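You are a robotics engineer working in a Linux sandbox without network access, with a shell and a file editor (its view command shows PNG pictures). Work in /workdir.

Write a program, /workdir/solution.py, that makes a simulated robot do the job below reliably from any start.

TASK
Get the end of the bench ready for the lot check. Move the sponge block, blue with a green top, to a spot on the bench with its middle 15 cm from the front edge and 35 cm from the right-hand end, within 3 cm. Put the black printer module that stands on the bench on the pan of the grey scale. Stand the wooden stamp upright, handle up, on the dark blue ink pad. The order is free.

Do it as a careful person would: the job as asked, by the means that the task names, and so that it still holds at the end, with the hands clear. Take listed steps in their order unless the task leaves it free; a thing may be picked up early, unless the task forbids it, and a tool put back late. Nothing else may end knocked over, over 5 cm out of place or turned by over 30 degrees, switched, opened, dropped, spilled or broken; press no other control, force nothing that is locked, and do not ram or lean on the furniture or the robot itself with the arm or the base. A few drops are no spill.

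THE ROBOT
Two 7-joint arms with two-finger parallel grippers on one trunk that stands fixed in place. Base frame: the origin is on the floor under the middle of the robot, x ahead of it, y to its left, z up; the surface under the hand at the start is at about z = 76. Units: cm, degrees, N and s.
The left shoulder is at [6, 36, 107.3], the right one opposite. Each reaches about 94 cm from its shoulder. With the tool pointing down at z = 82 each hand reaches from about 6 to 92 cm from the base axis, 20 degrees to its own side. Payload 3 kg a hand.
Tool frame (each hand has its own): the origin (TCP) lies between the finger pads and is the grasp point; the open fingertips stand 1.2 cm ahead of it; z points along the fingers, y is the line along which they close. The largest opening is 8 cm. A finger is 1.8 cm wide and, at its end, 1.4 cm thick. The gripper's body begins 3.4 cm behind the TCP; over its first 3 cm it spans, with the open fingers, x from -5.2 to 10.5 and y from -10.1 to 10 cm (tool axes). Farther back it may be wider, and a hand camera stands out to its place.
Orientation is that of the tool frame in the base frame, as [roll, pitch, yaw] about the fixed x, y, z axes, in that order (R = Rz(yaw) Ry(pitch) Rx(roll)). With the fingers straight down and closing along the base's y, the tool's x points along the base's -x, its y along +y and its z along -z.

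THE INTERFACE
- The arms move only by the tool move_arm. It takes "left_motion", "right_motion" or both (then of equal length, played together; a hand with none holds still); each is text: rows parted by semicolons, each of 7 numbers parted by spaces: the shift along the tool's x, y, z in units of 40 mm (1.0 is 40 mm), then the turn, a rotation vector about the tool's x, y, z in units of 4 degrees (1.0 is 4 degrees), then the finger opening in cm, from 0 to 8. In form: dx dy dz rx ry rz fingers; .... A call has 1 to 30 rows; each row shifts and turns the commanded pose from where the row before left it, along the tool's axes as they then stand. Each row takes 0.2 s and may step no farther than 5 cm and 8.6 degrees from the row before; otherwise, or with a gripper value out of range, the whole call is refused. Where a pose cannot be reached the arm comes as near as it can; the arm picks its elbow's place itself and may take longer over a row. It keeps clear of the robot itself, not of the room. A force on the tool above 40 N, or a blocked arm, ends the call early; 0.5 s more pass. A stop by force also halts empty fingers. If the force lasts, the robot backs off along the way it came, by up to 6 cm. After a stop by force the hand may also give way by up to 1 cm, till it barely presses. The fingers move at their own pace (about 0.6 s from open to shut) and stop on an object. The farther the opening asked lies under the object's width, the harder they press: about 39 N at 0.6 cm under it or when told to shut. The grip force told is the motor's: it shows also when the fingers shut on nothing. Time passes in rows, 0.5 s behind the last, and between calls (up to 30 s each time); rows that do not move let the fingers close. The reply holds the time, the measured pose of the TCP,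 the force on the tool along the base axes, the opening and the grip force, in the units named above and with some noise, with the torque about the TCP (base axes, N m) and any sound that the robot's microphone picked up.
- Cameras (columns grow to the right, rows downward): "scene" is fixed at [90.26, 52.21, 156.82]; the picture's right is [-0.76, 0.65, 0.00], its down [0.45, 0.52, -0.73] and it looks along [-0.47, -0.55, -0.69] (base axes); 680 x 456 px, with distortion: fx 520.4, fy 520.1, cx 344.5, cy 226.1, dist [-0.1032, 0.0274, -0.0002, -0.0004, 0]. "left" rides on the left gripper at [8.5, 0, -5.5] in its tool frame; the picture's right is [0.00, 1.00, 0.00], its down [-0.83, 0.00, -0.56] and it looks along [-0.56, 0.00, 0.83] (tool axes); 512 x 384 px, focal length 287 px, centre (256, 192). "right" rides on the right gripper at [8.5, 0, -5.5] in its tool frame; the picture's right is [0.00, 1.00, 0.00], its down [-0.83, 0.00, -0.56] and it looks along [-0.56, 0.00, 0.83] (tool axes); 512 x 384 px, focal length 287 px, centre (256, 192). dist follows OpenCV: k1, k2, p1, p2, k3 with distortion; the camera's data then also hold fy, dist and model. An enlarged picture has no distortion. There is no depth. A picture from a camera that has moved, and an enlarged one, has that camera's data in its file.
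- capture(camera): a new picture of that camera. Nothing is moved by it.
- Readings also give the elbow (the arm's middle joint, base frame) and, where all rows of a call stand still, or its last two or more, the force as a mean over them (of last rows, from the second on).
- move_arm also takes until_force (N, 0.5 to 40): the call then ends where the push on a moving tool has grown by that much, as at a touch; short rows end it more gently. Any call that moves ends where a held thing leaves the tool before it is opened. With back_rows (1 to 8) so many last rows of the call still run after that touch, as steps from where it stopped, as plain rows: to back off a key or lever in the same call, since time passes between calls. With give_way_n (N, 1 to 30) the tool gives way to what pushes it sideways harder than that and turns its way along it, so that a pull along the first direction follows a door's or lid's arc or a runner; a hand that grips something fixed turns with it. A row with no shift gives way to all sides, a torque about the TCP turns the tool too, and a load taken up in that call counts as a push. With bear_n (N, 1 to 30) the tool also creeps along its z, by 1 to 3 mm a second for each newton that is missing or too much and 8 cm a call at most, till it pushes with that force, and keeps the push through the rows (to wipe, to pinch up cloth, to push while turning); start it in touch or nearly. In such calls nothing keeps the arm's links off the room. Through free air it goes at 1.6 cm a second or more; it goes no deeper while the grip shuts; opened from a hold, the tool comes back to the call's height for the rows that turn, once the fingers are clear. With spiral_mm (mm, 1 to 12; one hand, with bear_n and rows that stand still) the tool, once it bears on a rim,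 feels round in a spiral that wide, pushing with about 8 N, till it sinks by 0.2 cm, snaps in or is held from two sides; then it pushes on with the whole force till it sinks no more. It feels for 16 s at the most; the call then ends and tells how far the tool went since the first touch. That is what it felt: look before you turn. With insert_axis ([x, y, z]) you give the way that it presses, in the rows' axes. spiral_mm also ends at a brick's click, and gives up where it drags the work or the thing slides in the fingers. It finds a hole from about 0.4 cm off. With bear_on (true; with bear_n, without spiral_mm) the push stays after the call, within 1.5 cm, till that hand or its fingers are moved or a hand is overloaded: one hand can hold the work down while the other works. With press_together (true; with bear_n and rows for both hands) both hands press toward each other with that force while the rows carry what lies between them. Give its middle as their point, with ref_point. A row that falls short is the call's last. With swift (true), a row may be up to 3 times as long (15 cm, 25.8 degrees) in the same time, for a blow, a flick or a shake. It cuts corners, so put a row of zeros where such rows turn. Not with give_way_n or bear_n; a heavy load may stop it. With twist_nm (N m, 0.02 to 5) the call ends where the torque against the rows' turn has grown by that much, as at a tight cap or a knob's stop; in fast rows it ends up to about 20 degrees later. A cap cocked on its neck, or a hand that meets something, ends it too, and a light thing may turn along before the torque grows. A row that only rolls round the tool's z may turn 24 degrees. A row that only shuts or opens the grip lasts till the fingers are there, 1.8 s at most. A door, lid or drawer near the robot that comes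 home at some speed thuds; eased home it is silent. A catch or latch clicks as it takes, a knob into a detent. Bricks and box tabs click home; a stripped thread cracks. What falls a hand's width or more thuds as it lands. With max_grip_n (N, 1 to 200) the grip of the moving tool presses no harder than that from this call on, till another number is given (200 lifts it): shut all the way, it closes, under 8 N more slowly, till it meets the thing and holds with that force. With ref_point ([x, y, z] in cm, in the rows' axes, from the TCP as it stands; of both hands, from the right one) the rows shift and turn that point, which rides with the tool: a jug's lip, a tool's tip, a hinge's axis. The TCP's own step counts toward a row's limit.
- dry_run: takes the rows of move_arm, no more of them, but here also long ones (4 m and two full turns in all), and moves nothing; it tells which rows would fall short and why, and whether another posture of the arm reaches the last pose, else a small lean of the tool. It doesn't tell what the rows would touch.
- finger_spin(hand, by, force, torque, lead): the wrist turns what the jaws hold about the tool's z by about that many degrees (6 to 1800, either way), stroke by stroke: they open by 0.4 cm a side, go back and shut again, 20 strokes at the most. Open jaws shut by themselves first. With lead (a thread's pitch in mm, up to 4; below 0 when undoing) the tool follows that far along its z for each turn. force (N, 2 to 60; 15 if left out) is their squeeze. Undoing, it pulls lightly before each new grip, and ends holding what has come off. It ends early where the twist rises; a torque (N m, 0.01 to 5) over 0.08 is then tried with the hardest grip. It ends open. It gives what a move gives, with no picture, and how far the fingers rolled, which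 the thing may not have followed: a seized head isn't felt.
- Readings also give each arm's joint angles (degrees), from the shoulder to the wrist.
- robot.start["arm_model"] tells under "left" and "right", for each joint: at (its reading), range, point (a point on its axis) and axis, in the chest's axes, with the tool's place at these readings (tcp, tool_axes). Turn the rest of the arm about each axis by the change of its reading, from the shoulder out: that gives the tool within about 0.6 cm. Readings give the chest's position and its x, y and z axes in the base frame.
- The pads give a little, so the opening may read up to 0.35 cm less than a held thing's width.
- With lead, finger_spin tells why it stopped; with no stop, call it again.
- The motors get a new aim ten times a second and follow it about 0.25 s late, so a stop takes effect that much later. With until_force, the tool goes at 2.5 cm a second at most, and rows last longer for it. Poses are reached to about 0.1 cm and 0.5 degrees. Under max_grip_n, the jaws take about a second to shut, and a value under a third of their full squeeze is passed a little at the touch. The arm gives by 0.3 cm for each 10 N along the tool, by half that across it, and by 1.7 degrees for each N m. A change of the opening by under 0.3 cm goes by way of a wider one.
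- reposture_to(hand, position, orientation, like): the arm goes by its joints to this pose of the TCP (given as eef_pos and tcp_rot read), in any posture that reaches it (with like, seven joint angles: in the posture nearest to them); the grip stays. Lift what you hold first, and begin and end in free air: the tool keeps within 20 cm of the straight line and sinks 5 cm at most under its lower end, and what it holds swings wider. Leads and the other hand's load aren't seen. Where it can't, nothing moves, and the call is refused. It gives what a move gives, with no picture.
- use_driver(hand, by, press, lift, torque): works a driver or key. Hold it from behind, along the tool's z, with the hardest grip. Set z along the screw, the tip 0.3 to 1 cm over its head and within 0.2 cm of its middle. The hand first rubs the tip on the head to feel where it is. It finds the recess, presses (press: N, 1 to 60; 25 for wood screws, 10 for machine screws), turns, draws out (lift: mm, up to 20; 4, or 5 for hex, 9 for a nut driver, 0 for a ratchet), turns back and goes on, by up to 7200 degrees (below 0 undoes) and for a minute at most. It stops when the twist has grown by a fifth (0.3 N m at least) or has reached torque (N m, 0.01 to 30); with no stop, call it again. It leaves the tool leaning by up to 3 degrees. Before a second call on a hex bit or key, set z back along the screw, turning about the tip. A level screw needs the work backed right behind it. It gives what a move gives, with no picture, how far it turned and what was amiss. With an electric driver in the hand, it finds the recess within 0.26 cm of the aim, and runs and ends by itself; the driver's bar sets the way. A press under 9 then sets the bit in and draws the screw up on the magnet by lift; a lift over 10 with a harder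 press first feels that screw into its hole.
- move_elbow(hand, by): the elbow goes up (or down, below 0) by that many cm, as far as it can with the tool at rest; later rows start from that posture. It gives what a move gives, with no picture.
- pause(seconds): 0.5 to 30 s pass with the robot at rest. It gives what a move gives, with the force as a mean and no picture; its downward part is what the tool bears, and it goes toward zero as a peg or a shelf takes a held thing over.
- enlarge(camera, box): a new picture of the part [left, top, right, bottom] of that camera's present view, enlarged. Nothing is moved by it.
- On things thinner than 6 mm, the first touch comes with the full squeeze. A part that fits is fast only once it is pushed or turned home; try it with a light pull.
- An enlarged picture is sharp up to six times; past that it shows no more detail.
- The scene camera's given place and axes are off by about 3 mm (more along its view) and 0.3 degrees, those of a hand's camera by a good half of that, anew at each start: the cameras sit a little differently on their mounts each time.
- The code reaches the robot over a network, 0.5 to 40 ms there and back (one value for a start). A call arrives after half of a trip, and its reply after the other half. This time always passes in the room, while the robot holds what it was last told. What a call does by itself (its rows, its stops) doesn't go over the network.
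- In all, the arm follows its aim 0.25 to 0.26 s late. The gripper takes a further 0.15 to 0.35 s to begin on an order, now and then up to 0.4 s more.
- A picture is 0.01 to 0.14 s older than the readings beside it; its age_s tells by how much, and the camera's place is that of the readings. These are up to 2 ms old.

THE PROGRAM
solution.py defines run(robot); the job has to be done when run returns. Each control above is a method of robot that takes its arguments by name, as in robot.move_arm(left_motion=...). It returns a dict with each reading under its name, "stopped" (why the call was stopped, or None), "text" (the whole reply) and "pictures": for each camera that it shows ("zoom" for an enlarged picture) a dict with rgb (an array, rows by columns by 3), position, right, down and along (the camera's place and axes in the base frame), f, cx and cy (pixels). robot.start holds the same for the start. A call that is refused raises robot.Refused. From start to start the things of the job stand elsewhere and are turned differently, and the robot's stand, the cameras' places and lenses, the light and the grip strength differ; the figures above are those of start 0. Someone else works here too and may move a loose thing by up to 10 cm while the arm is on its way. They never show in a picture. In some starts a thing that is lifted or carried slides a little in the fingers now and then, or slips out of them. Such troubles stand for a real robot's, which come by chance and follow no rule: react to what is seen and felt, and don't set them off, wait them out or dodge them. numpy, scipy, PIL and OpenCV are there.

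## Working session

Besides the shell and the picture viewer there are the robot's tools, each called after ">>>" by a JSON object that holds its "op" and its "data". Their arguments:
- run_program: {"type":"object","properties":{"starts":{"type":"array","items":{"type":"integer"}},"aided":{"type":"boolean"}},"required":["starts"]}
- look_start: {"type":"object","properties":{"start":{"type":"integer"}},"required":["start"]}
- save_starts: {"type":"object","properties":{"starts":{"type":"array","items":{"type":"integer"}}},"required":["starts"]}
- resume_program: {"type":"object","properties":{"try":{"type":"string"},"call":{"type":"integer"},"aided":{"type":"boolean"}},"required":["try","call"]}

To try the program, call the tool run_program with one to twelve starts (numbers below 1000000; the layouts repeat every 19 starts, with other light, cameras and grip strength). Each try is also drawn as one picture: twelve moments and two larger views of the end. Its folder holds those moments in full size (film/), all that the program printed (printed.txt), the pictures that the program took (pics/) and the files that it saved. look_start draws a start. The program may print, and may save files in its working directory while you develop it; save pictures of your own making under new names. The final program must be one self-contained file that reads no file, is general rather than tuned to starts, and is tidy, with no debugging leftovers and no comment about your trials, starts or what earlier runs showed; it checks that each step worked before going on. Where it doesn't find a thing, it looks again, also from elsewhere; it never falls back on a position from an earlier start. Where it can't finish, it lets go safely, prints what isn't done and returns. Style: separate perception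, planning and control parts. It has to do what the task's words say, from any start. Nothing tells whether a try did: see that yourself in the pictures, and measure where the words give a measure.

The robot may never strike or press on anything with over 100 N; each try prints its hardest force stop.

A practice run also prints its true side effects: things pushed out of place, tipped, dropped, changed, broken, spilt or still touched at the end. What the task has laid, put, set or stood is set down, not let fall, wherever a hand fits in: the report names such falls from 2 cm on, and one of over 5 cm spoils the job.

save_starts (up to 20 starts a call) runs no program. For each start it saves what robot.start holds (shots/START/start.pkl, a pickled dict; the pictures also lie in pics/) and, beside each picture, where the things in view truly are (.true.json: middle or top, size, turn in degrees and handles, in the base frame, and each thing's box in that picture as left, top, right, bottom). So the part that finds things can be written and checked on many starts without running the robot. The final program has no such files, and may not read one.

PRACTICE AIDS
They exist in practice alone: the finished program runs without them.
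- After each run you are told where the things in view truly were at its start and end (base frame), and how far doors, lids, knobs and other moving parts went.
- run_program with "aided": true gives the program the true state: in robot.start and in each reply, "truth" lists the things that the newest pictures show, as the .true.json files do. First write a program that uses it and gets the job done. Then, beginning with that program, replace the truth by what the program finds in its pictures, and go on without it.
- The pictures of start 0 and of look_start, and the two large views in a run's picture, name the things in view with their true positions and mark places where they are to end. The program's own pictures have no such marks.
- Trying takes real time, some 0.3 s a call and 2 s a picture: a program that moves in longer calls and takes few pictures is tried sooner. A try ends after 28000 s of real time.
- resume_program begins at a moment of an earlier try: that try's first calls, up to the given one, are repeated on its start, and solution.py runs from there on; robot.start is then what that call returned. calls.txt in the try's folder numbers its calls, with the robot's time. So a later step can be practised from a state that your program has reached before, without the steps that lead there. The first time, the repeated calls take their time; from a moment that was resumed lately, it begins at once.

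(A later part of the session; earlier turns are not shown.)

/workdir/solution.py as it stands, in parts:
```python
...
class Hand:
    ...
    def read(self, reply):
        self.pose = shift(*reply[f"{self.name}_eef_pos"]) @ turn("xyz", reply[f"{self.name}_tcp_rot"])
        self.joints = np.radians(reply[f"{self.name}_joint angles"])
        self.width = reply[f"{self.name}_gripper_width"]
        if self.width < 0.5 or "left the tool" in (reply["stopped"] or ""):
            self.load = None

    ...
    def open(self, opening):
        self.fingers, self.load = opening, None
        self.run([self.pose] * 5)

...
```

```bash
cd /workdir; cat src/3_plan.py
```

```text
# ======================================================================================
# Planning
# ======================================================================================

OPENING = {"sponge": 8.0, "module": 8.0, "stamp": 6.0}
HOVER = 10.0         # how far behind the grasp the hand stops to look
CARRY_HEIGHT = 4.0   # of a carried thing's foot over the bench, where the way is free
MIN_GAP = 0.7        # least distance of the arm from anything
GOOD_GAP = 2.5
FINGER_LEEWAY = 0.5  # the fingertips come down by feel, so they may come that much nearer
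TIP_HEIGHT = 0.3     # of the fingertips over the floor, which is as good as GOOD_GAP
LAST_RESORT = 10.0   # the cost of a choice that should be made only for want of another


class Arm:
    """Kinematics of one arm, for many postures at once. It follows a path as the robot does,
    by the least change of its joints."""
    TURN_WEIGHT = 30.0

    def __init__(self, start, hand):
        model = start["arm_model"][hand]
        chest = shift(*start["chest position"])
        chest[:3, :3] = np.array(start["chest axes"]).T
        self.hand = hand
        self.side = 1.0 if hand == "left" else -1.0
        self.zero = np.radians(model["at"])
        self.low, self.high = np.radians(model["range"]).T
        self.points = transform(chest, model["point"])
        self.axes = np.array(model["axis"]) @ chest[:3, :3].T
        self.axes /= np.linalg.norm(self.axes, axis=1, keepdims=True)
        self.cross = np.array([np.cross(np.eye(3), axis) for axis in self.axes])
        tool = shift(*model["tcp"])
        tool[:3, :3] = np.array(model["tool_axes"]).T
        self.tool = chest @ tool
        self.roll_sign = -np.sign(self.axes[6] @ self.tool[:3, 2])

    def forward(self, joints):
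        """Tool poses, and a point on each joint's axis with its direction."""
        change = joints - self.zero
        sin, cos = np.sin(change)[..., None, None], np.cos(change)[..., None, None]
        turns = np.eye(3) + sin * self.cross + (1 - cos) * (self.cross @ self.cross)
        rot, offset = np.eye(3)[None], np.zeros((len(joints), 3))
        points, axes = np.empty((2, len(joints), 7, 3))
        for i in range(7):
            points[:, i], axes[:, i] = rot @ self.points[i] + offset, rot @ self.axes[i]
            rot = rot @ turns[:, i]
            offset = points[:, i] - rot @ self.points[i]
        moved = np.tile(np.eye(4), (len(joints), 1, 1))
        moved[:, :3, :3], moved[:, :3, 3] = rot, offset
        return moved @ self.tool, points, axes

    def solve(self, joints, target, rounds):
        """Move the joints towards the target poses; also tell how far they stay short."""
        for step in range(rounds + 1):
            pose, points, axes = self.forward(joints)
            error = np.hstack([target[:, :3, 3] - pose[:, :3, 3],
                               self.TURN_WEIGHT * rotation_between(pose, target).as_rotvec()])
            miss = np.linalg.norm(error, axis=1)
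            if step == rounds or miss.max() < 0.02:
                return joints, miss
            rates = np.concatenate([np.cross(axes, pose[:, None, :3, 3] - points), self.TURN_WEIGHT * axes], axis=2)
            change = (rates @ np.linalg.solve(np.swapaxes(rates, 1, 2) @ rates + np.eye(6), error[..., None]))[..., 0]
            change *= 0.25 / np.maximum(np.abs(change).max(axis=1, keepdims=True), 0.25)
            joints = np.clip(joints + change, self.low + 0.05, self.high - 0.05)

    def line(self, joints, start, end, fractions):
        """Poses along straight lines. The tool turns about the vertical whichever way round
        suits the last joint, so a carried thing stays upright."""
        whole = rotation_between(start, end)
        quat = whole.as_quat()
        twist = 2 * np.arctan2(quat[:, 2], quat[:, 3])
        swing = (Rotation.from_rotvec(np.outer(-twist, (0, 0, 1))) * whole).as_rotvec()
        sweep = np.radians(bearing(end[:, :3, 3] - self.points[0]) - bearing(start[:, :3, 3] - self.points[0]))
        ideal = sweep + self.roll_sign * ((self.low[6] + self.high[6]) / 2 - joints[:, 6])
        twist = ideal + wrap(twist - ideal, 2 * np.pi)
        for part in fractions:
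            pose = start + part * (end - start)
            spin = Rotation.from_rotvec(np.outer(part * twist, (0, 0, 1))) * Rotation.from_rotvec(part * swing)
            pose[:, :3, :3] = spin.as_matrix() @ start[:, :3, :3]
            yield pose

    def reach(self, joints, targets):
        """The postures that straight moves to the targets end in, and which of them get there."""
        joints = np.broadcast_to(joints, (len(targets), 7))
        for pose in self.line(joints, self.forward(joints)[0], targets, np.linspace(0.1, 1, 10)):
            joints, _ = self.solve(joints, pose, 3)
        joints, miss = self.solve(joints, targets, 12)
        return joints, miss < 0.1

    def links(self, joints):
        """Tool poses, and balls (centres, radii) that cover the wrist, forearm and elbow."""
        pose, points, axes = self.forward(joints)
        elbow, wrist, inward = points[:, 3], points[:, 4], -self.side * axes[:, 5]
        back = (elbow - wrist) / np.linalg.norm(elbow - wrist, axis=1, keepdims=True)
        balls = [(pose[:, :3, 3] - behind * pose[:, :3, 2], 4.7) for behind in (13, 17, 21, 25)]
        balls += [(wrist + along * back + across * inward, radius) for along, across, radius in
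                  ((0, 0, 6.0), (0, 7, 6.0), (11, 8, 5.0), (21, 3, 6.5), (30, 0, 6.5), (39, 0, 8.0))]
        return pose, np.stack([centre for centre, _ in balls], axis=1), np.array([radius for _, radius in balls])

    def strain(self, joints):
        """A cost for postures near a joint's end, with a stretched or low elbow."""
        room = np.degrees(np.minimum(joints - self.low, self.high - joints))
        stretched = np.maximum(45 - np.degrees(joints[:, 3]), 0) / 18
        low_elbow = np.maximum(BENCH_Z + 30 - self.forward(joints)[1][:, 3, 2], 0) / 15
        return (np.maximum(1 - room / 20, 0) ** 2).sum(axis=1) * 2 + stretched ** 2 + low_elbow


def gap_to(scene, points, radii=0.0):
    """Least distance of each set of balls from the obstacles; far ones count as 2 GOOD_GAP."""
    gap = np.full(len(points), 2 * GOOD_GAP)
    for pose, block in scene.obstacles():
        middle = point_of(pose, np.add(block.low, block.high) / 2)
        span = np.linalg.norm(np.subtract(block.high, block.low)) / 2 + 2 * GOOD_GAP
        near = (((points - middle) ** 2).sum(axis=2) < (span + radii) ** 2).any(axis=1)
        if near.any():
            depth = block.depth((points[near] - pose[:3, 3]) @ pose[:3, :3]) - radii
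            gap[near] = np.minimum(gap[near], depth.min(axis=1))
    return gap


def arm_gap(arm, joints, opening, scene):
    """Least distance of the arm from the obstacles and the floor; the fingertips may come nearer."""
    pose, centres, radii = arm.links(joints)
    edges = np.vstack([box_edges(block.low, block.high) for block in gripper_blocks(opening)])
    points = np.concatenate([transform(pose, edges), centres], axis=1)
    is_tip = np.r_[edges[:, 2] > -1.5, np.zeros(len(radii), bool)]
    radii = np.r_[np.zeros(len(edges)), radii]
    over_floor = (points[..., 2] - radii - scene.floor) * np.where(is_tip, GOOD_GAP / TIP_HEIGHT, 1.0)
    return np.minimum(gap_to(scene, points, radii - is_tip * FINGER_LEEWAY), over_floor.min(axis=1))


def gap_cost(gap):
    return np.where(gap < MIN_GAP, np.inf, 2 * np.maximum(GOOD_GAP - gap, 0) ** 2)


@dataclass
class Load:
    """A thing in the fingers, with its pose in the tool frame."""
    name: str
    pose: np.ndarray


@dataclass
class Path:
    poses: list   # one for each row
    joints: np.ndarray  # the posture at its end


class Router:
    """Finds paths for one arm that are in reach and keep clear of the scene."""

    def __init__(self, arm, scene, opening, load=None):
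        self.arm, self.opening, self.load = arm, opening, load
        self.scene = scene.without(load.name) if load else scene

    def gaps(self, joints):
        gap = arm_gap(self.arm, joints, self.opening, self.scene)
        if self.load:
            points = transform(self.arm.forward(joints)[0] @ self.load.pose, outline(self.load.name))
            gap = np.minimum.reduce([gap, gap_to(self.scene, points), points[..., 2].min(axis=1) - BENCH_Z])
        return gap

    def along(self, joints, waypoints, step=3.0, margin=2.0):
        """The path through the waypoints, easing in and out of each, or None if it will not do.
        It may come as near to things as its ends are."""
        postures, poses = [joints], []
        start = self.arm.forward(joints[None])[0]
        for end in waypoints:
            end, here = end[None], postures[-1][None]
            probe = np.concatenate([start, *self.arm.line(here, start, end, np.linspace(0.125, 1, 8))])
            angle = np.degrees(rotation_between(probe[:-1], probe[1:]).magnitude().sum())
            count = int(max(distance(start, end)[0] / step, angle / min(2.5 * step, 7.0))) + 1
            speeds = np.minimum(np.minimum(np.arange(1, count + 3), np.arange(count + 2, 0, -1)), 3)
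            for pose in self.arm.line(here, start, end, np.cumsum(speeds) / speeds.sum()):
                posture, miss = self.arm.solve(postures[-1][None], pose, 12)
                if miss[0] > 0.15:
                    return None
                postures.append(posture[0])
                poses.append(pose[0])
            start = end
        gaps = self.gaps(np.array(postures))
        allowed = np.full(len(gaps), margin)
        for index, pose in ((0, poses[0]), (-1, poses[-1])):
            away = distance(np.array([poses[0], *poses]), pose)
            allowed = np.minimum(allowed, min(gaps[index], margin) - 0.25 + 0.1 * np.maximum(away - 4, 0))
        return Path(poses, postures[-1]) if (gaps >= allowed).all() and gaps[-1] >= MIN_GAP else None

    def free_move(self, joints, end):
        """A path for the empty hand: straight, over the top, or by way of the open middle."""
        start = self.arm.forward(joints[None])[0][0]
        options = [[]]
        for height in (BENCH_Z + 22, BENCH_Z + 36):
            up, over = (shift(z=max(height - pose[2, 3], 0)) @ pose for pose in (start, end))
            options += [[over], [up], [up, over]]
            for part, x in product((0.5, 1.0, 0.0), (58, 46)):
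                hub = next(self.arm.line(joints[None], start[None], end[None], [part]))[0]
                hub[:3, 3] = x, min(start[1, 3], end[1, 3], key=abs), height
                options += [[hub], [up, hub, over]]
        return self.first(joints, options, end)

    def carry(self, joints, end):
        """A path for a held thing: as low as the way allows, and round other things rather than over them."""
        start = self.arm.forward(joints[None])[0][0]
        course = end[:3, 3] - start[:3, 3]
        across = np.cross(course, (0, 0, 1)) / max(np.linalg.norm(course), 1e-6)
        ways = [[]]
        for aside, along, part in product((7, -7, 14, -14, 20, -20), (0.5, 0.25, 0.75), (0.5, 0.0, 1.0)):
            via = next(self.arm.line(joints[None], start[None], end[None], [part]))[0]
            via[:3, 3] = start[:3, 3] + along * course + aside * across
            ways.append([via])
        ways = sorted(ways, key=lambda way: self.exposure([start, *way, end]))[:19]
        lifted = [[shift(z=rise) @ pose for pose in (start, *way, end)] for rise in (2, 4, 7, 12) for way in ways]
        return self.first(joints, ways + lifted, end, step=2.0)

    def exposure(self, waypoints):
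        """The length of a way, with more counted where the load passes other things or the bench's edge."""
        corners = np.array([(*pose[:2, 3], BENCH_Z) for pose in waypoints])
        points = np.linspace(corners[:-1], corners[1:], 20, axis=1).reshape(-1, 3)
        room = np.minimum(self.scene.room_at(points), 7.0).reshape(-1, 20)
        return np.linalg.norm(np.diff(corners, axis=0), axis=1) @ (1 + 0.5 * (7.0 - room).mean(axis=1))

    def retreat(self, joints):
        """A path away from a thing: back along the fingers, or else straight up."""
        start = self.arm.forward(joints[None])[0][0]
        return self.along(joints, [backed_off(start)], 1.5) or self.along(joints, [shift(z=HOVER) @ start], 1.5)

    def first(self, joints, options, end, step=3.0):
        paths = (self.along(joints, [*option, end], step) for option in options)
        return next((path for path in paths if path), None)


@dataclass
class Hold:
    """A way to take a thing: a tool pose that may still be tilted about its closing line, with a cost."""
    tool: np.ndarray
    cost: float
    short: float = 0.0  # how far the tilted tool stops short


def stamp_holds(pose):
    """By the knob, also with the very tips; a fallen stamp also by an end of its block."""
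    if lean(pose) < 30:
        headings = [(heading, 0.0) for heading in range(0, 360, 10)]
    else:
        headings = [(bearing(pose[:3, 2]) + flip + skew, abs(skew) / 4) for flip in (0, 180) for skew in (0, -25, 25)]
    knob = point_of(pose, (0, 0, KNOB_HEIGHT))
    holds = [Hold(tool_pose(knob, heading), cost + extra, short)
             for heading, cost in headings for short, extra in ((0.0, 0.0), (0.7, LAST_RESORT))]
    if abs(pose[2, 0]) > 0.7:
        block = point_of(pose, (np.sign(pose[2, 0]) * 1.2, 0, 1.0))
        holds += [Hold(tool_pose(block, bearing(pose[:3, 2]) + flip), 4.0) for flip in (0, 180)]
    if abs(pose[2, 1]) > 0.7:
        holds += [Hold(tool_pose(point_of(pose, (end, 0, 0.7)), bearing(pose[:3, 2]) + flip), LAST_RESORT, 0.3)
                  for end in (-2.4, 2.4) for flip in (90, 270)]
    return holds


def box_holds(name, pose):
    """Square on two sides, also by their tops only; or with level fingers, if the sides slope."""
    size = size_of(name)
    centre = middle_of(name, pose) + (0, 0, max(size[np.abs(pose[2, :3]).argmax()] / 2 - 2.3, 0.3))
    holds = []
    for axis, side in product(np.flatnonzero(size < 7.3), (-1, 1)):
        slope, cost = np.degrees(np.arcsin(np.clip(pose[2, axis], -1, 1))), 4.0 * (size[axis] > 6.5)
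        if abs(slope) < 30:
            level = tool_pose(centre, bearing(pose[:3, axis]) + side * 90)
            square = level @ turn("x", side * slope)
            holds += [Hold(backed_off(square, by), cost + 3 * by ** 2) for by in (0.0, 0.7, 1.3)]
            holds += [Hold(level, cost + abs(slope) / 8)] if abs(slope) > 3 else []
    return holds


def grasps_for(name, pose):
    """Tool poses that take hold of a thing as it lies, and their costs."""
    holds = stamp_holds(pose) if name == "stamp" else box_holds(name, pose)
    tilts = np.arange(-75, 76, 7.5) if name == "stamp" else np.arange(-60, 46, 15)
    tilted = np.array([turn("y", -tilt) for tilt in tilts])
    tools = np.concatenate([backed_off(hold.tool @ tilted, hold.short) for hold in holds])
    tools[:, 2, 3] = np.maximum(tools[:, 2, 3], BENCH_Z + 1.8)
    return tools, np.concatenate([hold.cost + (tilts / 35) ** 2 for hold in holds])


def difference(grasp, others):
    """How unlike grasps are: degrees and centimetres added up."""
    return np.degrees(rotation_between(grasp, others).magnitude()) + distance(grasp, others)


def corrected_grasp(name, grasp, old, new):
    """Of the grasps for a thing in a new pose, the one most like a grasp for its old pose."""
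    grasps = grasps_for(name, new)[0]
    return grasps[difference(shift(*middle_of(name, new) - middle_of(name, old)) @ grasp, grasps).argmin()]


def grip_span(load):
    """How wide a thing is between the pads."""
    if load.name == "stamp" and np.linalg.inv(load.pose)[2, 3] > KNOB_HEIGHT / 2:
        return KNOB_WIDTH
    block = SOLIDS[load.name][0]
    return np.subtract(block.high, block.low)[np.abs(load.pose[1, :3]).argmax()]


def raised(tool, load):
    """The tool pose lifted so that what it holds is at carrying height."""
    foot = max(transform(tool @ load.pose, outline(load.name))[:, 2].min(), BENCH_Z)
    return shift(z=max(BENCH_Z + CARRY_HEIGHT - foot, 1.5)) @ tool


def backed_off(tool, by=HOVER):
    return tool @ shift(z=-by)


@dataclass
class Transfer:
    """One hand takes a thing at a tool pose and sets it down at its goal, or else in the pose
    of a stop on the way there."""
    hand: str
    name: str
    grasp: np.ndarray
    stop: np.ndarray = None


def spun(name, pose, degrees):
    """A thing's pose, turned about the vertical through its middle."""
    middle = middle_of(name, pose)
    return shift(*middle) @ turn("z", degrees) @ shift(*-middle) @ pose


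def tipped_module(pose, axis, degrees):
    """The pose of the module, tipped from a flat pose onto an edge or onto its rounded belly."""
    new = pose @ turn(axis, degrees)
    return shift(z=pose[2, 3] - transform(new, MODULE_HULL)[:, 2].min()) @ new


def rests_for(scene, name, stop):
    """The poses in which a thing may be set down, each with a cost. The stamp should lie along its pad.
    A module that did not lie flat may be left to settle, since the wrist cannot always lay it flat."""
    if stop is None:
        yaws = np.arange(0, 360, 15)
        poses = np.array([scene.goal(name) @ turn("z", yaw) for yaw in yaws])
        costs = (name == "stamp") * (wrap(yaws, 180) / 45) ** 2
    else:
        turns = np.array(list(product((0, -20, 20), (0, 180))))
        poses = np.array([spun(name, stop, yaw) @ turn("z", flip) for yaw, flip in turns])
        costs = np.abs(turns[:, 0]) / 10
    if name == "module" and lean(poses[0]) < 1 and lean(scene.things[name]) > 10:
        tips = ("x", -25), ("x", 27), ("y", -15), ("y", 15)
        poses = np.array([*poses, *(tipped_module(pose, *tip) for tip in tips for pose in poses)])
        costs = np.r_[costs, np.tile(costs + LAST_RESORT, len(tips))]
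    return poses, costs + gap_cost(gap_to(scene.around(name, poses[0]), transform(poses, outline(name))))


def rank_set_downs(arm, scene, name, postures, grips, stop):
    """The rests and their costs [grip, rest], for grips given as the thing's pose in the tool frame."""
    rests, rest_costs = rests_for(scene, name, stop)
    tools = (rests[None] @ np.linalg.inv(grips)[:, None]).reshape(-1, 4, 4)
    starts = np.repeat(postures, len(rests), axis=0)
    joints, reached = arm.reach(starts, tools)
    costs = np.full(len(tools), np.inf)
    if reached.any():
        joints, starts = joints[reached], starts[reached]
        gap = arm_gap(arm, joints, OPENING[name], scene.around(name, rests[0]))
        costs[reached] = gap_cost(gap) + arm.strain(joints) + 0.3 * np.abs(joints - starts)[:, 4:].sum(axis=1)
    return rests, costs.reshape(len(grips), len(rests)) + rest_costs


def set_down_works(arm, scene, joints, load, rest):
    """Can the held thing be carried to its rest, lowered there and left?"""
    tool, opening = rest @ np.linalg.inv(load.pose), OPENING[load.name]
    near = Router(arm, scene.around(load.name, rest), opening)
    path = Router(arm, scene, opening, load).carry(joints, raised(tool, load))
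    path = path and near.along(path.joints, [tool])
    return path and near.retreat(path.joints)


def transfer_works(arm, scene, joints, name, grasp, rest):
    """Run the whole transfer through the arm's model."""
    opening, load = OPENING[name], Load(name, np.linalg.inv(grasp) @ scene.things[name])
    near = Router(arm, scene.around(name, scene.things[name]), opening)
    path = Router(arm, scene, opening).free_move(joints, backed_off(grasp))
    path = path and near.along(path.joints, [grasp])
    path = path and near.along(path.joints, [raised(grasp, load)])
    return path and set_down_works(arm, scene, path.joints, load, rest)


def plan_set_down(arm, joints, scene, load, stop):
    """The tool pose that best sets a held thing down at its goal or at a stop, or None."""
    rests, (costs,) = rank_set_downs(arm, scene, load.name, joints[None], load.pose[None], stop)
    for j in np.argsort(costs)[:6]:
        if np.isfinite(costs[j]) and set_down_works(arm, scene, joints, load, rests[j]):
            return rests[j] @ np.linalg.inv(load.pose)
    return None


def free_spots(scene, near):
    """Free spots on the bench that both hands reach, the roomiest and nearest first."""
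    spots = np.array([(x, y, BENCH_Z) for x in range(42, 71, 4) for y in range(-20, 21, 4)], float)
    room = np.minimum(scene.room_at(spots), 14.0)
    chosen = []
    for i in np.argsort(0.1 * np.linalg.norm(spots - near, axis=1) - room):
        if room[i] > 7 and all(np.linalg.norm(spots[i] - spot) > 10 for spot in chosen):
            chosen.append(spots[i])
    return chosen[:3]


def stops_for(scene, name):
    """Poses on free spots in which a thing can wait: upright, or else turned round as it lies."""
    pose = scene.things[name]
    middle = middle_of(name, pose)
    attitudes = [np.eye(4), turn("z", 90)]
    if lean(pose) > 15:
        as_it_lies = shift(-middle[0], -middle[1], -scene.ground(middle)) @ pose
        attitudes += [turn("z", yaw - bearing(pose[:3, 2])) @ as_it_lies for yaw in (90, 270, 135, 225)]
    return [shift(*spot) @ attitude for spot in free_spots(scene.without(name), middle) for attitude in attitudes]


@dataclass
class Planner:
    """Chooses transfers for the arms as they stand, and shuns grasps like those that have failed."""
    arms: dict
    postures: dict
    failed_grasps: list

    def next_transfer(self, scene, names):
        """A transfer of the first of some things that can get to its goal, or None."""
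        transfers = (self.transfer(scene, name) or self.detour(scene, name) for name in names)
        return next(filter(None, transfers), None)

    def detour(self, scene, name):
        """A transfer to a stop from which a thing can go on to its goal, or None."""
        for stop in stops_for(scene, name):
            transfer = self.transfer(scene, name, stop)
            if transfer and self.transfer(Scene(scene.corner, {**scene.things, name: stop}), name):
                return transfer
        return None

    def transfer(self, scene, name, stop=None):
        """The best way for one hand to bring a thing to its goal or to a stop, or None."""
        options = [option for hand in self.arms for option in self.options(hand, scene, name, stop)]
        for _, hand, grasp, rest in sorted(options, key=first_item)[:24]:
            if transfer_works(self.arms[hand], scene, self.postures[hand], name, grasp, rest):
                return Transfer(hand, name, grasp, stop)
        return None

    def options(self, hand, scene, name, stop):
        """Grasps and rests that one hand can reach, as (cost, hand, grasp, rest)."""
        arm, posture, pose = self.arms[hand], self.postures[hand], scene.things[name]
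        grasps, costs = grasps_for(name, pose)
        joints, reached = arm.reach(posture, grasps)
        costs += arm.strain(joints) + 0.1 * np.abs(joints - posture)[:, 4:].sum(axis=1)
        costs += gap_cost(arm_gap(arm, joints, OPENING[name], scene.around(name, pose)))
        for failed in self.failed_grasps:
            costs += LAST_RESORT / 2 * (difference(failed, grasps) < 20)
        best = [i for i in np.argsort(costs) if reached[i] and np.isfinite(costs[i])]
        best = best[:30] + best[30::6]
        if not best:
            return []
        rests, more = rank_set_downs(arm, scene, name, joints[best], np.linalg.inv(grasps[best]) @ pose, stop)
        return [(costs[i] + row[j], hand, grasps[i], rests[j]) for i, row in zip(best, more)
                for j in np.argsort(row)[:2] if np.isfinite(row[j])]
```

```bash
cd /workdir; cat src/4_control.py src/5_job.py
```

```text
# ======================================================================================
# Control
# ======================================================================================

GRIP_FORCE = {"sponge": 7.0, "module": 25.0, "stamp": 25.0}
TOUCH_FORCE = 3.0
ROWS_PER_CALL = 30
MAX_DRIFT = 20.0


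class Hand:
    """Drives one arm and its gripper, and keeps their last readings."""

    def __init__(self, robot, name):
        self.robot, self.name = robot, name
        self.arm = Arm(robot.start, name)
        self.fingers = 8.0
        self.load = None
        self.read(robot.start)
        self.first_joints = self.joints

    def read(self, reply):
        self.pose = shift(*reply[f"{self.name}_eef_pos"]) @ turn("xyz", reply[f"{self.name}_tcp_rot"])
        self.joints = np.radians(reply[f"{self.name}_joint angles"])
        self.width = reply[f"{self.name}_gripper_width"]
        if self.width < 0.5 or "left the tool" in (reply["stopped"] or ""):
            self.load = None

    def move(self, control, **arguments):
        """Call one of the robot's controls; returns why it stopped early, if it did."""
        try:
            reply = control(**arguments)
        except self.robot.Refused as refusal:
            raise Setback(f"the robot refused a call: {refusal}") from refusal
        self.read(reply)
        return reply["stopped"]

    def rows(self, poses):
        rows, before = [], self.pose
        for pose in poses:
            step = np.linalg.inv(before) @ pose
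            spin = Rotation.from_matrix(step[:3, :3]).as_rotvec(degrees=True)
            rows.append(" ".join(f"{value:.4f}" for value in (*step[:3, 3] / 4, *spin / 4, self.fingers)))
            before = pose
        return rows

    def run(self, poses, **options):
        """Go through the poses, one row each, and settle; returns why it stopped early, if it did."""
        rows = self.rows([*poses, poses[-1], poses[-1]])
        for first in range(0, len(rows), ROWS_PER_CALL):
            motion = {f"{self.name}_motion": "; ".join(rows[first:first + ROWS_PER_CALL])}
            stopped = self.move(self.robot.move_arm, **motion, **options)
            if stopped:
                return stopped
        return None

    def follow(self, path, within=0.7, **options):
        """Go along a path; it is a setback if there is none or the hand does not get to its end."""
        if path is None:
            raise Setback(f"there is no clear path for the {self.name} hand")
        stopped = self.run(path.poses, **options)
        if distance(self.pose, path.poses[-1]) > within:
            raise Setback(stopped or f"the {self.name} hand fell short of its aim")

    def shift_height(self, by, step, **options):
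        """Go straight up or down, in steps of at most the given length."""
        count = int(abs(by) / step) + 1
        return self.run([shift(z=by * (i + 1) / count) @ self.pose for i in range(count)], **options)

    def lower_to_touch(self, height, extra):
        """Go down until the load touches, slowly from just over the tool height where it should;
        True if it did."""
        drop = self.pose[2, 3] - height
        if drop > 1.2 and self.shift_height(1.0 - drop, 0.25, until_force=TOUCH_FORCE):
            return True
        return bool(self.shift_height(height - extra - self.pose[2, 3], 0.1, until_force=TOUCH_FORCE))

    def load_height(self):
        """Of the held thing's lowest point over the bench."""
        return transform(self.pose @ self.load.pose, outline(self.load.name))[:, 2].min() - BENCH_Z

    def grip(self, name):
        self.fingers = 0.0
        self.run([self.pose] * 5, max_grip_n=GRIP_FORCE[name])

    def open(self, opening):
        self.fingers, self.load = opening, None
        self.run([self.pose] * 5)

    def has_drifted(self):
        """Has the upper arm rolled away from its posture at the start? The arm then reaches less far."""
        return np.degrees(abs(self.joints[2] - self.first_joints[2])) > MAX_DRIFT

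    def reposture(self, pose):
        """Go to a pose by the joints, in the posture nearest to that of the start."""
        self.move(self.robot.reposture_to, hand=self.name, position=pose[:3, 3].tolist(),
                  orientation=Rotation.from_matrix(pose[:3, :3]).as_euler("xyz", degrees=True).tolist(),
                  like=np.degrees(self.first_joints).tolist())

    def look(self):
        return View(self.robot.capture(camera=self.name)["pictures"][self.name], self.pose, self.width)


# ======================================================================================
# The job
# ======================================================================================

STEPS = {"module": "the printer module does not stand on the pan of the scale",
         "sponge": "the sponge is not at its spot",
         "stamp": "the stamp does not stand on the ink pad"}
TOLERANCE = {"module": 3.0, "sponge": 1.8, "stamp": 1.5}
SQUEEZE = {"module": 0.9, "sponge": 3.5, "stamp": 0.4}  # how far the opening may lie under a held thing's size
TRIES_PER_THING = 12
FRUITLESS_ROUNDS = 3
SAFE_Z = 115.0

# Poses of the left hand as (position, heading, tilt); those of the right hand are their mirror images.
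VIEWPOINTS = [((56, 22, 118), 0, 0), ((44, 22, 122), 0, -30)]
MORE_VIEWPOINTS = [((56, 0, 116), 15, -8), ((42, 44, 120), -15, -25)]
PARKING = (30, 56, SAFE_Z), 30, 0


def pose_for(hand, position, heading, tilt):
    side = hand.arm.side
    return tool_pose(np.multiply(position, (1, side, 1)), side * heading, tilt)


class Errand:
    """Carries out one transfer, and checks each stage of it."""

    def __init__(self, hand, scene, transfer):
        self.hand, self.scene = hand, scene
        self.name, self.grasp, self.stop = transfer.name, transfer.grasp, transfer.stop
        self.opening = OPENING[self.name]
        self.rest = scene.things[self.name]  # where the thing rests or last rested

    def router(self):
        return Router(self.hand.arm, self.scene, self.opening, self.hand.load)

    def close_router(self):
        """For moves in which the fingers are at the thing."""
        return Router(self.hand.arm, self.scene.around(self.name, self.rest), self.opening)

    def run(self):
        self.approach()
        try:
            self.take()
            self.set_down(self.bring())
        finally:
            self.let_go()

    def sight(self):
        """Find the thing from where the hand is, and note it in the scene."""
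        self.scene.things.pop(self.name, None)
        pose = locate(self.hand.look(), self.scene, self.name, self.rest)
        if pose is not None:
            self.scene.things[self.name] = pose
        return pose

    def aim(self):
        """Correct the grasp by a look from near."""
        pose = self.sight()
        if pose is None:
            raise Setback("it is not in view")
        grasp = corrected_grasp(self.name, self.grasp, self.rest, pose)
        twist = np.degrees(rotation_between(grasp, self.grasp).magnitude())
        if distance(grasp, self.grasp) > 1.5 or twist > 20 or abs(lean(pose) - lean(self.rest)) > 20:
            raise Setback("it does not lie as it was seen")
        self.grasp, self.rest = grasp, pose

    def approach(self):
        hand = self.hand
        hand.fingers = self.opening
        hand.follow(self.router().free_move(hand.joints, backed_off(self.grasp)))
        self.aim()
        hand.follow(self.close_router().along(hand.joints, [backed_off(self.grasp, HOVER / 2)], step=1.5))
        self.aim()

    def take(self):
        hand = self.hand
        path = self.close_router().along(hand.joints, [backed_off(self.grasp, 4), self.grasp], step=1.0)
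        hand.follow(path, within=1.0, until_force=TOUCH_FORCE + 1)
        hand.grip(self.name)
        load = Load(self.name, np.linalg.inv(hand.pose) @ self.rest)
        if not -SQUEEZE[self.name] < hand.width - grip_span(load) < 0.5:
            raise Setback("the fingers did not close on it")
        hand.load, self.grasp, width = load, hand.pose, hand.width
        hand.follow(self.close_router().along(hand.joints, [raised(hand.pose, load)], step=1.0))
        self.check_hold()
        if self.name == "stamp" and hand.width < width - 0.15:
            raise Setback("it slides in the fingers")

    def check_hold(self):
        if self.hand.load is None:
            raise Setback("it slipped out of the fingers")

    def bring(self):
        """Carry the thing over its place; returns the tool pose at which it will rest."""
        hand = self.hand
        for _ in range(3):
            tool = plan_set_down(hand.arm, hand.joints, self.scene, hand.load, self.stop)
            if tool is None:
                raise Setback("there is no clear way to set it down")
            hand.follow(self.router().carry(hand.joints, raised(tool, hand.load)))
            self.check_hold()
            if self.stop is not None or not self.support_has_moved():
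                return tool
        raise Setback(f"the {SUPPORT[self.name]} is not where it was seen")

    def support_has_moved(self):
        """Look past the held thing at what it is to rest on, and correct the scene if need be."""
        support, hand = SUPPORT[self.name], self.hand
        if support is None:
            return False
        view = hand.look()
        if self.name == "module":
            view = view.without([solid_around(self.name, hand.pose @ hand.load.pose, 0.3)])
        pose = relocate_support(view, self.scene, support)
        if pose is not None:
            self.scene.things[support] = pose
        return pose is not None

    def set_down(self, tool):
        hand, rest = self.hand, tool @ self.hand.load.pose
        if not hand.lower_to_touch(tool[2, 3], extra=1.5) or hand.pose[2, 3] > tool[2, 3] + 2.5:
            raise Setback("it did not touch down at the expected height")
        hand.load, self.rest = None, rest

    def put_back(self):
        """Set a thing that is still held down where it was taken, or else below the hand."""
        hand, load = self.hand, self.hand.load
        with suppress(Setback):
            if hand.load_height() < CARRY_HEIGHT - 1:
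                hand.shift_height(CARRY_HEIGHT - hand.load_height(), 1.0)
            self.check_hold()
            hand.follow(self.router().carry(hand.joints, raised(self.grasp, load)))
        if hand.load:
            ground = self.scene.ground(hand.pose[:3, 3]) - BENCH_Z
            hand.lower_to_touch(hand.pose[2, 3] - hand.load_height() + ground, extra=2.5)

    def let_go(self):
        """Open the fingers, draw back, and see how the thing has come to rest."""
        hand = self.hand
        if hand.load:
            self.put_back()
        hand.open(self.opening)
        path = self.close_router().retreat(hand.joints)
        if path:
            hand.follow(path)
        else:
            hand.shift_height(HOVER, 1.0, until_force=3 * TOUCH_FORCE)
        self.sight()


class Job:
    """Surveys the bench and runs errands until all is done or nothing more can be done."""

    def __init__(self, robot):
        self.hands = [Hand(robot, name) for name in HANDS]  # the one that worked last comes first
        self.scene = Scene()
        self.tries = dict.fromkeys(STEPS, 0)
        self.failed_grasps = []

    def rise(self, hand):
        if hand.pose[2, 3] < SAFE_Z - 1:
            hand.shift_height(SAFE_Z - hand.pose[2, 3], 3.0, until_force=3 * TOUCH_FORCE)

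    def go(self, hand, place):
        """Move an empty hand; if no path is found, start afresh from the parking place."""
        hand.fingers = 8.0
        router, pose = Router(hand.arm, self.scene, hand.fingers), pose_for(hand, *place)
        path = router.free_move(hand.joints, pose)
        if path is None:
            self.rise(hand)
            hand.reposture(pose_for(hand, *PARKING))
            path = router.free_move(hand.joints, pose)
        hand.follow(path)

    def park(self, hand):
        self.go(hand, PARKING)
        if hand.has_drifted():
            with suppress(Setback):
                hand.reposture(hand.pose)

    def look_from(self, viewpoints):
        views = []
        for hand in self.hands:
            for viewpoint in viewpoints:
                with suppress(Setback):
                    self.go(hand, viewpoint)
                    views.append(hand.look())
            self.park(hand)
        return views

    def survey(self):
        """Read the scene afresh, from more places if something does not show."""
        views = self.look_from(VIEWPOINTS)
        scene, unseen = read_scene(views, self.scene)
        if unseen - {"bin", "brush"}:
            scene, _ = read_scene(views + self.look_from(MORE_VIEWPOINTS), self.scene)
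        self.scene = scene

    def is_known(self, name):
        return all(thing in self.scene.things for thing in (name, SUPPORT[name]) if thing)

    def is_done(self, name):
        if not self.is_known(name):
            return False
        pose = self.scene.things[name]
        miss = (pose - self.scene.goal(name))[:3, 3]
        return lean(pose) < 10 and np.linalg.norm(miss[:2]) < TOLERANCE[name] and abs(miss[2]) < 0.5

    def undone(self):
        return [name for name in STEPS if not self.is_done(name)]

    def next_transfer(self):
        names = [name for name in self.undone() if self.is_known(name) and self.tries[name] < TRIES_PER_THING]
        names.sort(key=lambda name: self.tries[name] >= TRIES_PER_THING / 2)
        planner = Planner({hand.name: hand.arm for hand in self.hands},
                          {hand.name: hand.joints for hand in self.hands}, self.failed_grasps)
        return planner.next_transfer(self.scene, names)

    def attempt(self, transfer):
        self.tries[transfer.name] += 1
        self.hands.sort(key=lambda hand: hand.name != transfer.hand)
        try:
            Errand(self.hands[0], self.scene, transfer).run()
        except Setback as setback:
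            self.failed_grasps.append(transfer.grasp)
            print(f"The {transfer.name} needs another look: {setback}")

    def run(self):
        for hand in self.hands:
            self.rise(hand)
        self.park(self.hands[-1])
        fruitless = 0
        while fruitless < FRUITLESS_ROUNDS:
            self.survey()
            if not self.undone():
                return
            transfer = self.next_transfer()
            if transfer:
                self.attempt(transfer)
            else:
                fruitless += 1


def run(robot):
    job = Job(robot)
    try:
        job.run()
    except Setback as setback:
        print(f"Giving up: {setback}")
    print("\n".join(f"Not done: {STEPS[name]}" for name in job.undone()) or "The bench is ready for the lot check.")
```

```bash
cd /workdir; sed -i 's/"stamp": 0.4}  # how far/"stamp": 0.45}  # how far/' src/5_job.py; cat src/[0-9]_*.py > solution.py; awk 'length>120 {print FILENAME": "FNR": "length}' solution.py; python -c "import solution; print('ok')"; grep -n -i -E "sabot|spy|truth|open\(|start [0-9]|debug|VERBOSE" solution.py; python - <<'E'
import ast,re,collections
src=open('/workdir/solution.py').read()
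t=ast.parse(src)
names=set()
for n in ast.walk(t):
    if isinstance(n,(ast.FunctionDef,ast.ClassDef)): names.add(n.name)
    if isinstance(n,ast.Assign):
        for x in n.targets:
            for y in ast.walk(x):
                if isinstance(y,ast.Name): names.add(y.id)
                if isinstance(y,ast.Attribute): names.add(y.attr)
    if isinstance(n,(ast.Import,ast.ImportFrom)):
        for a in n.names: names.add(a.asname or a.name)
w=collections.Counter(re.findall(r'\w+',src))
print([n for n in names if w[n]<2])
E
cp solution.py dev/final_v6.py; wc -l solution.py
```

```text
ok
1154:    def open(self, opening):
1314:        hand.open(self.opening)
[]
1422 solution.py
```

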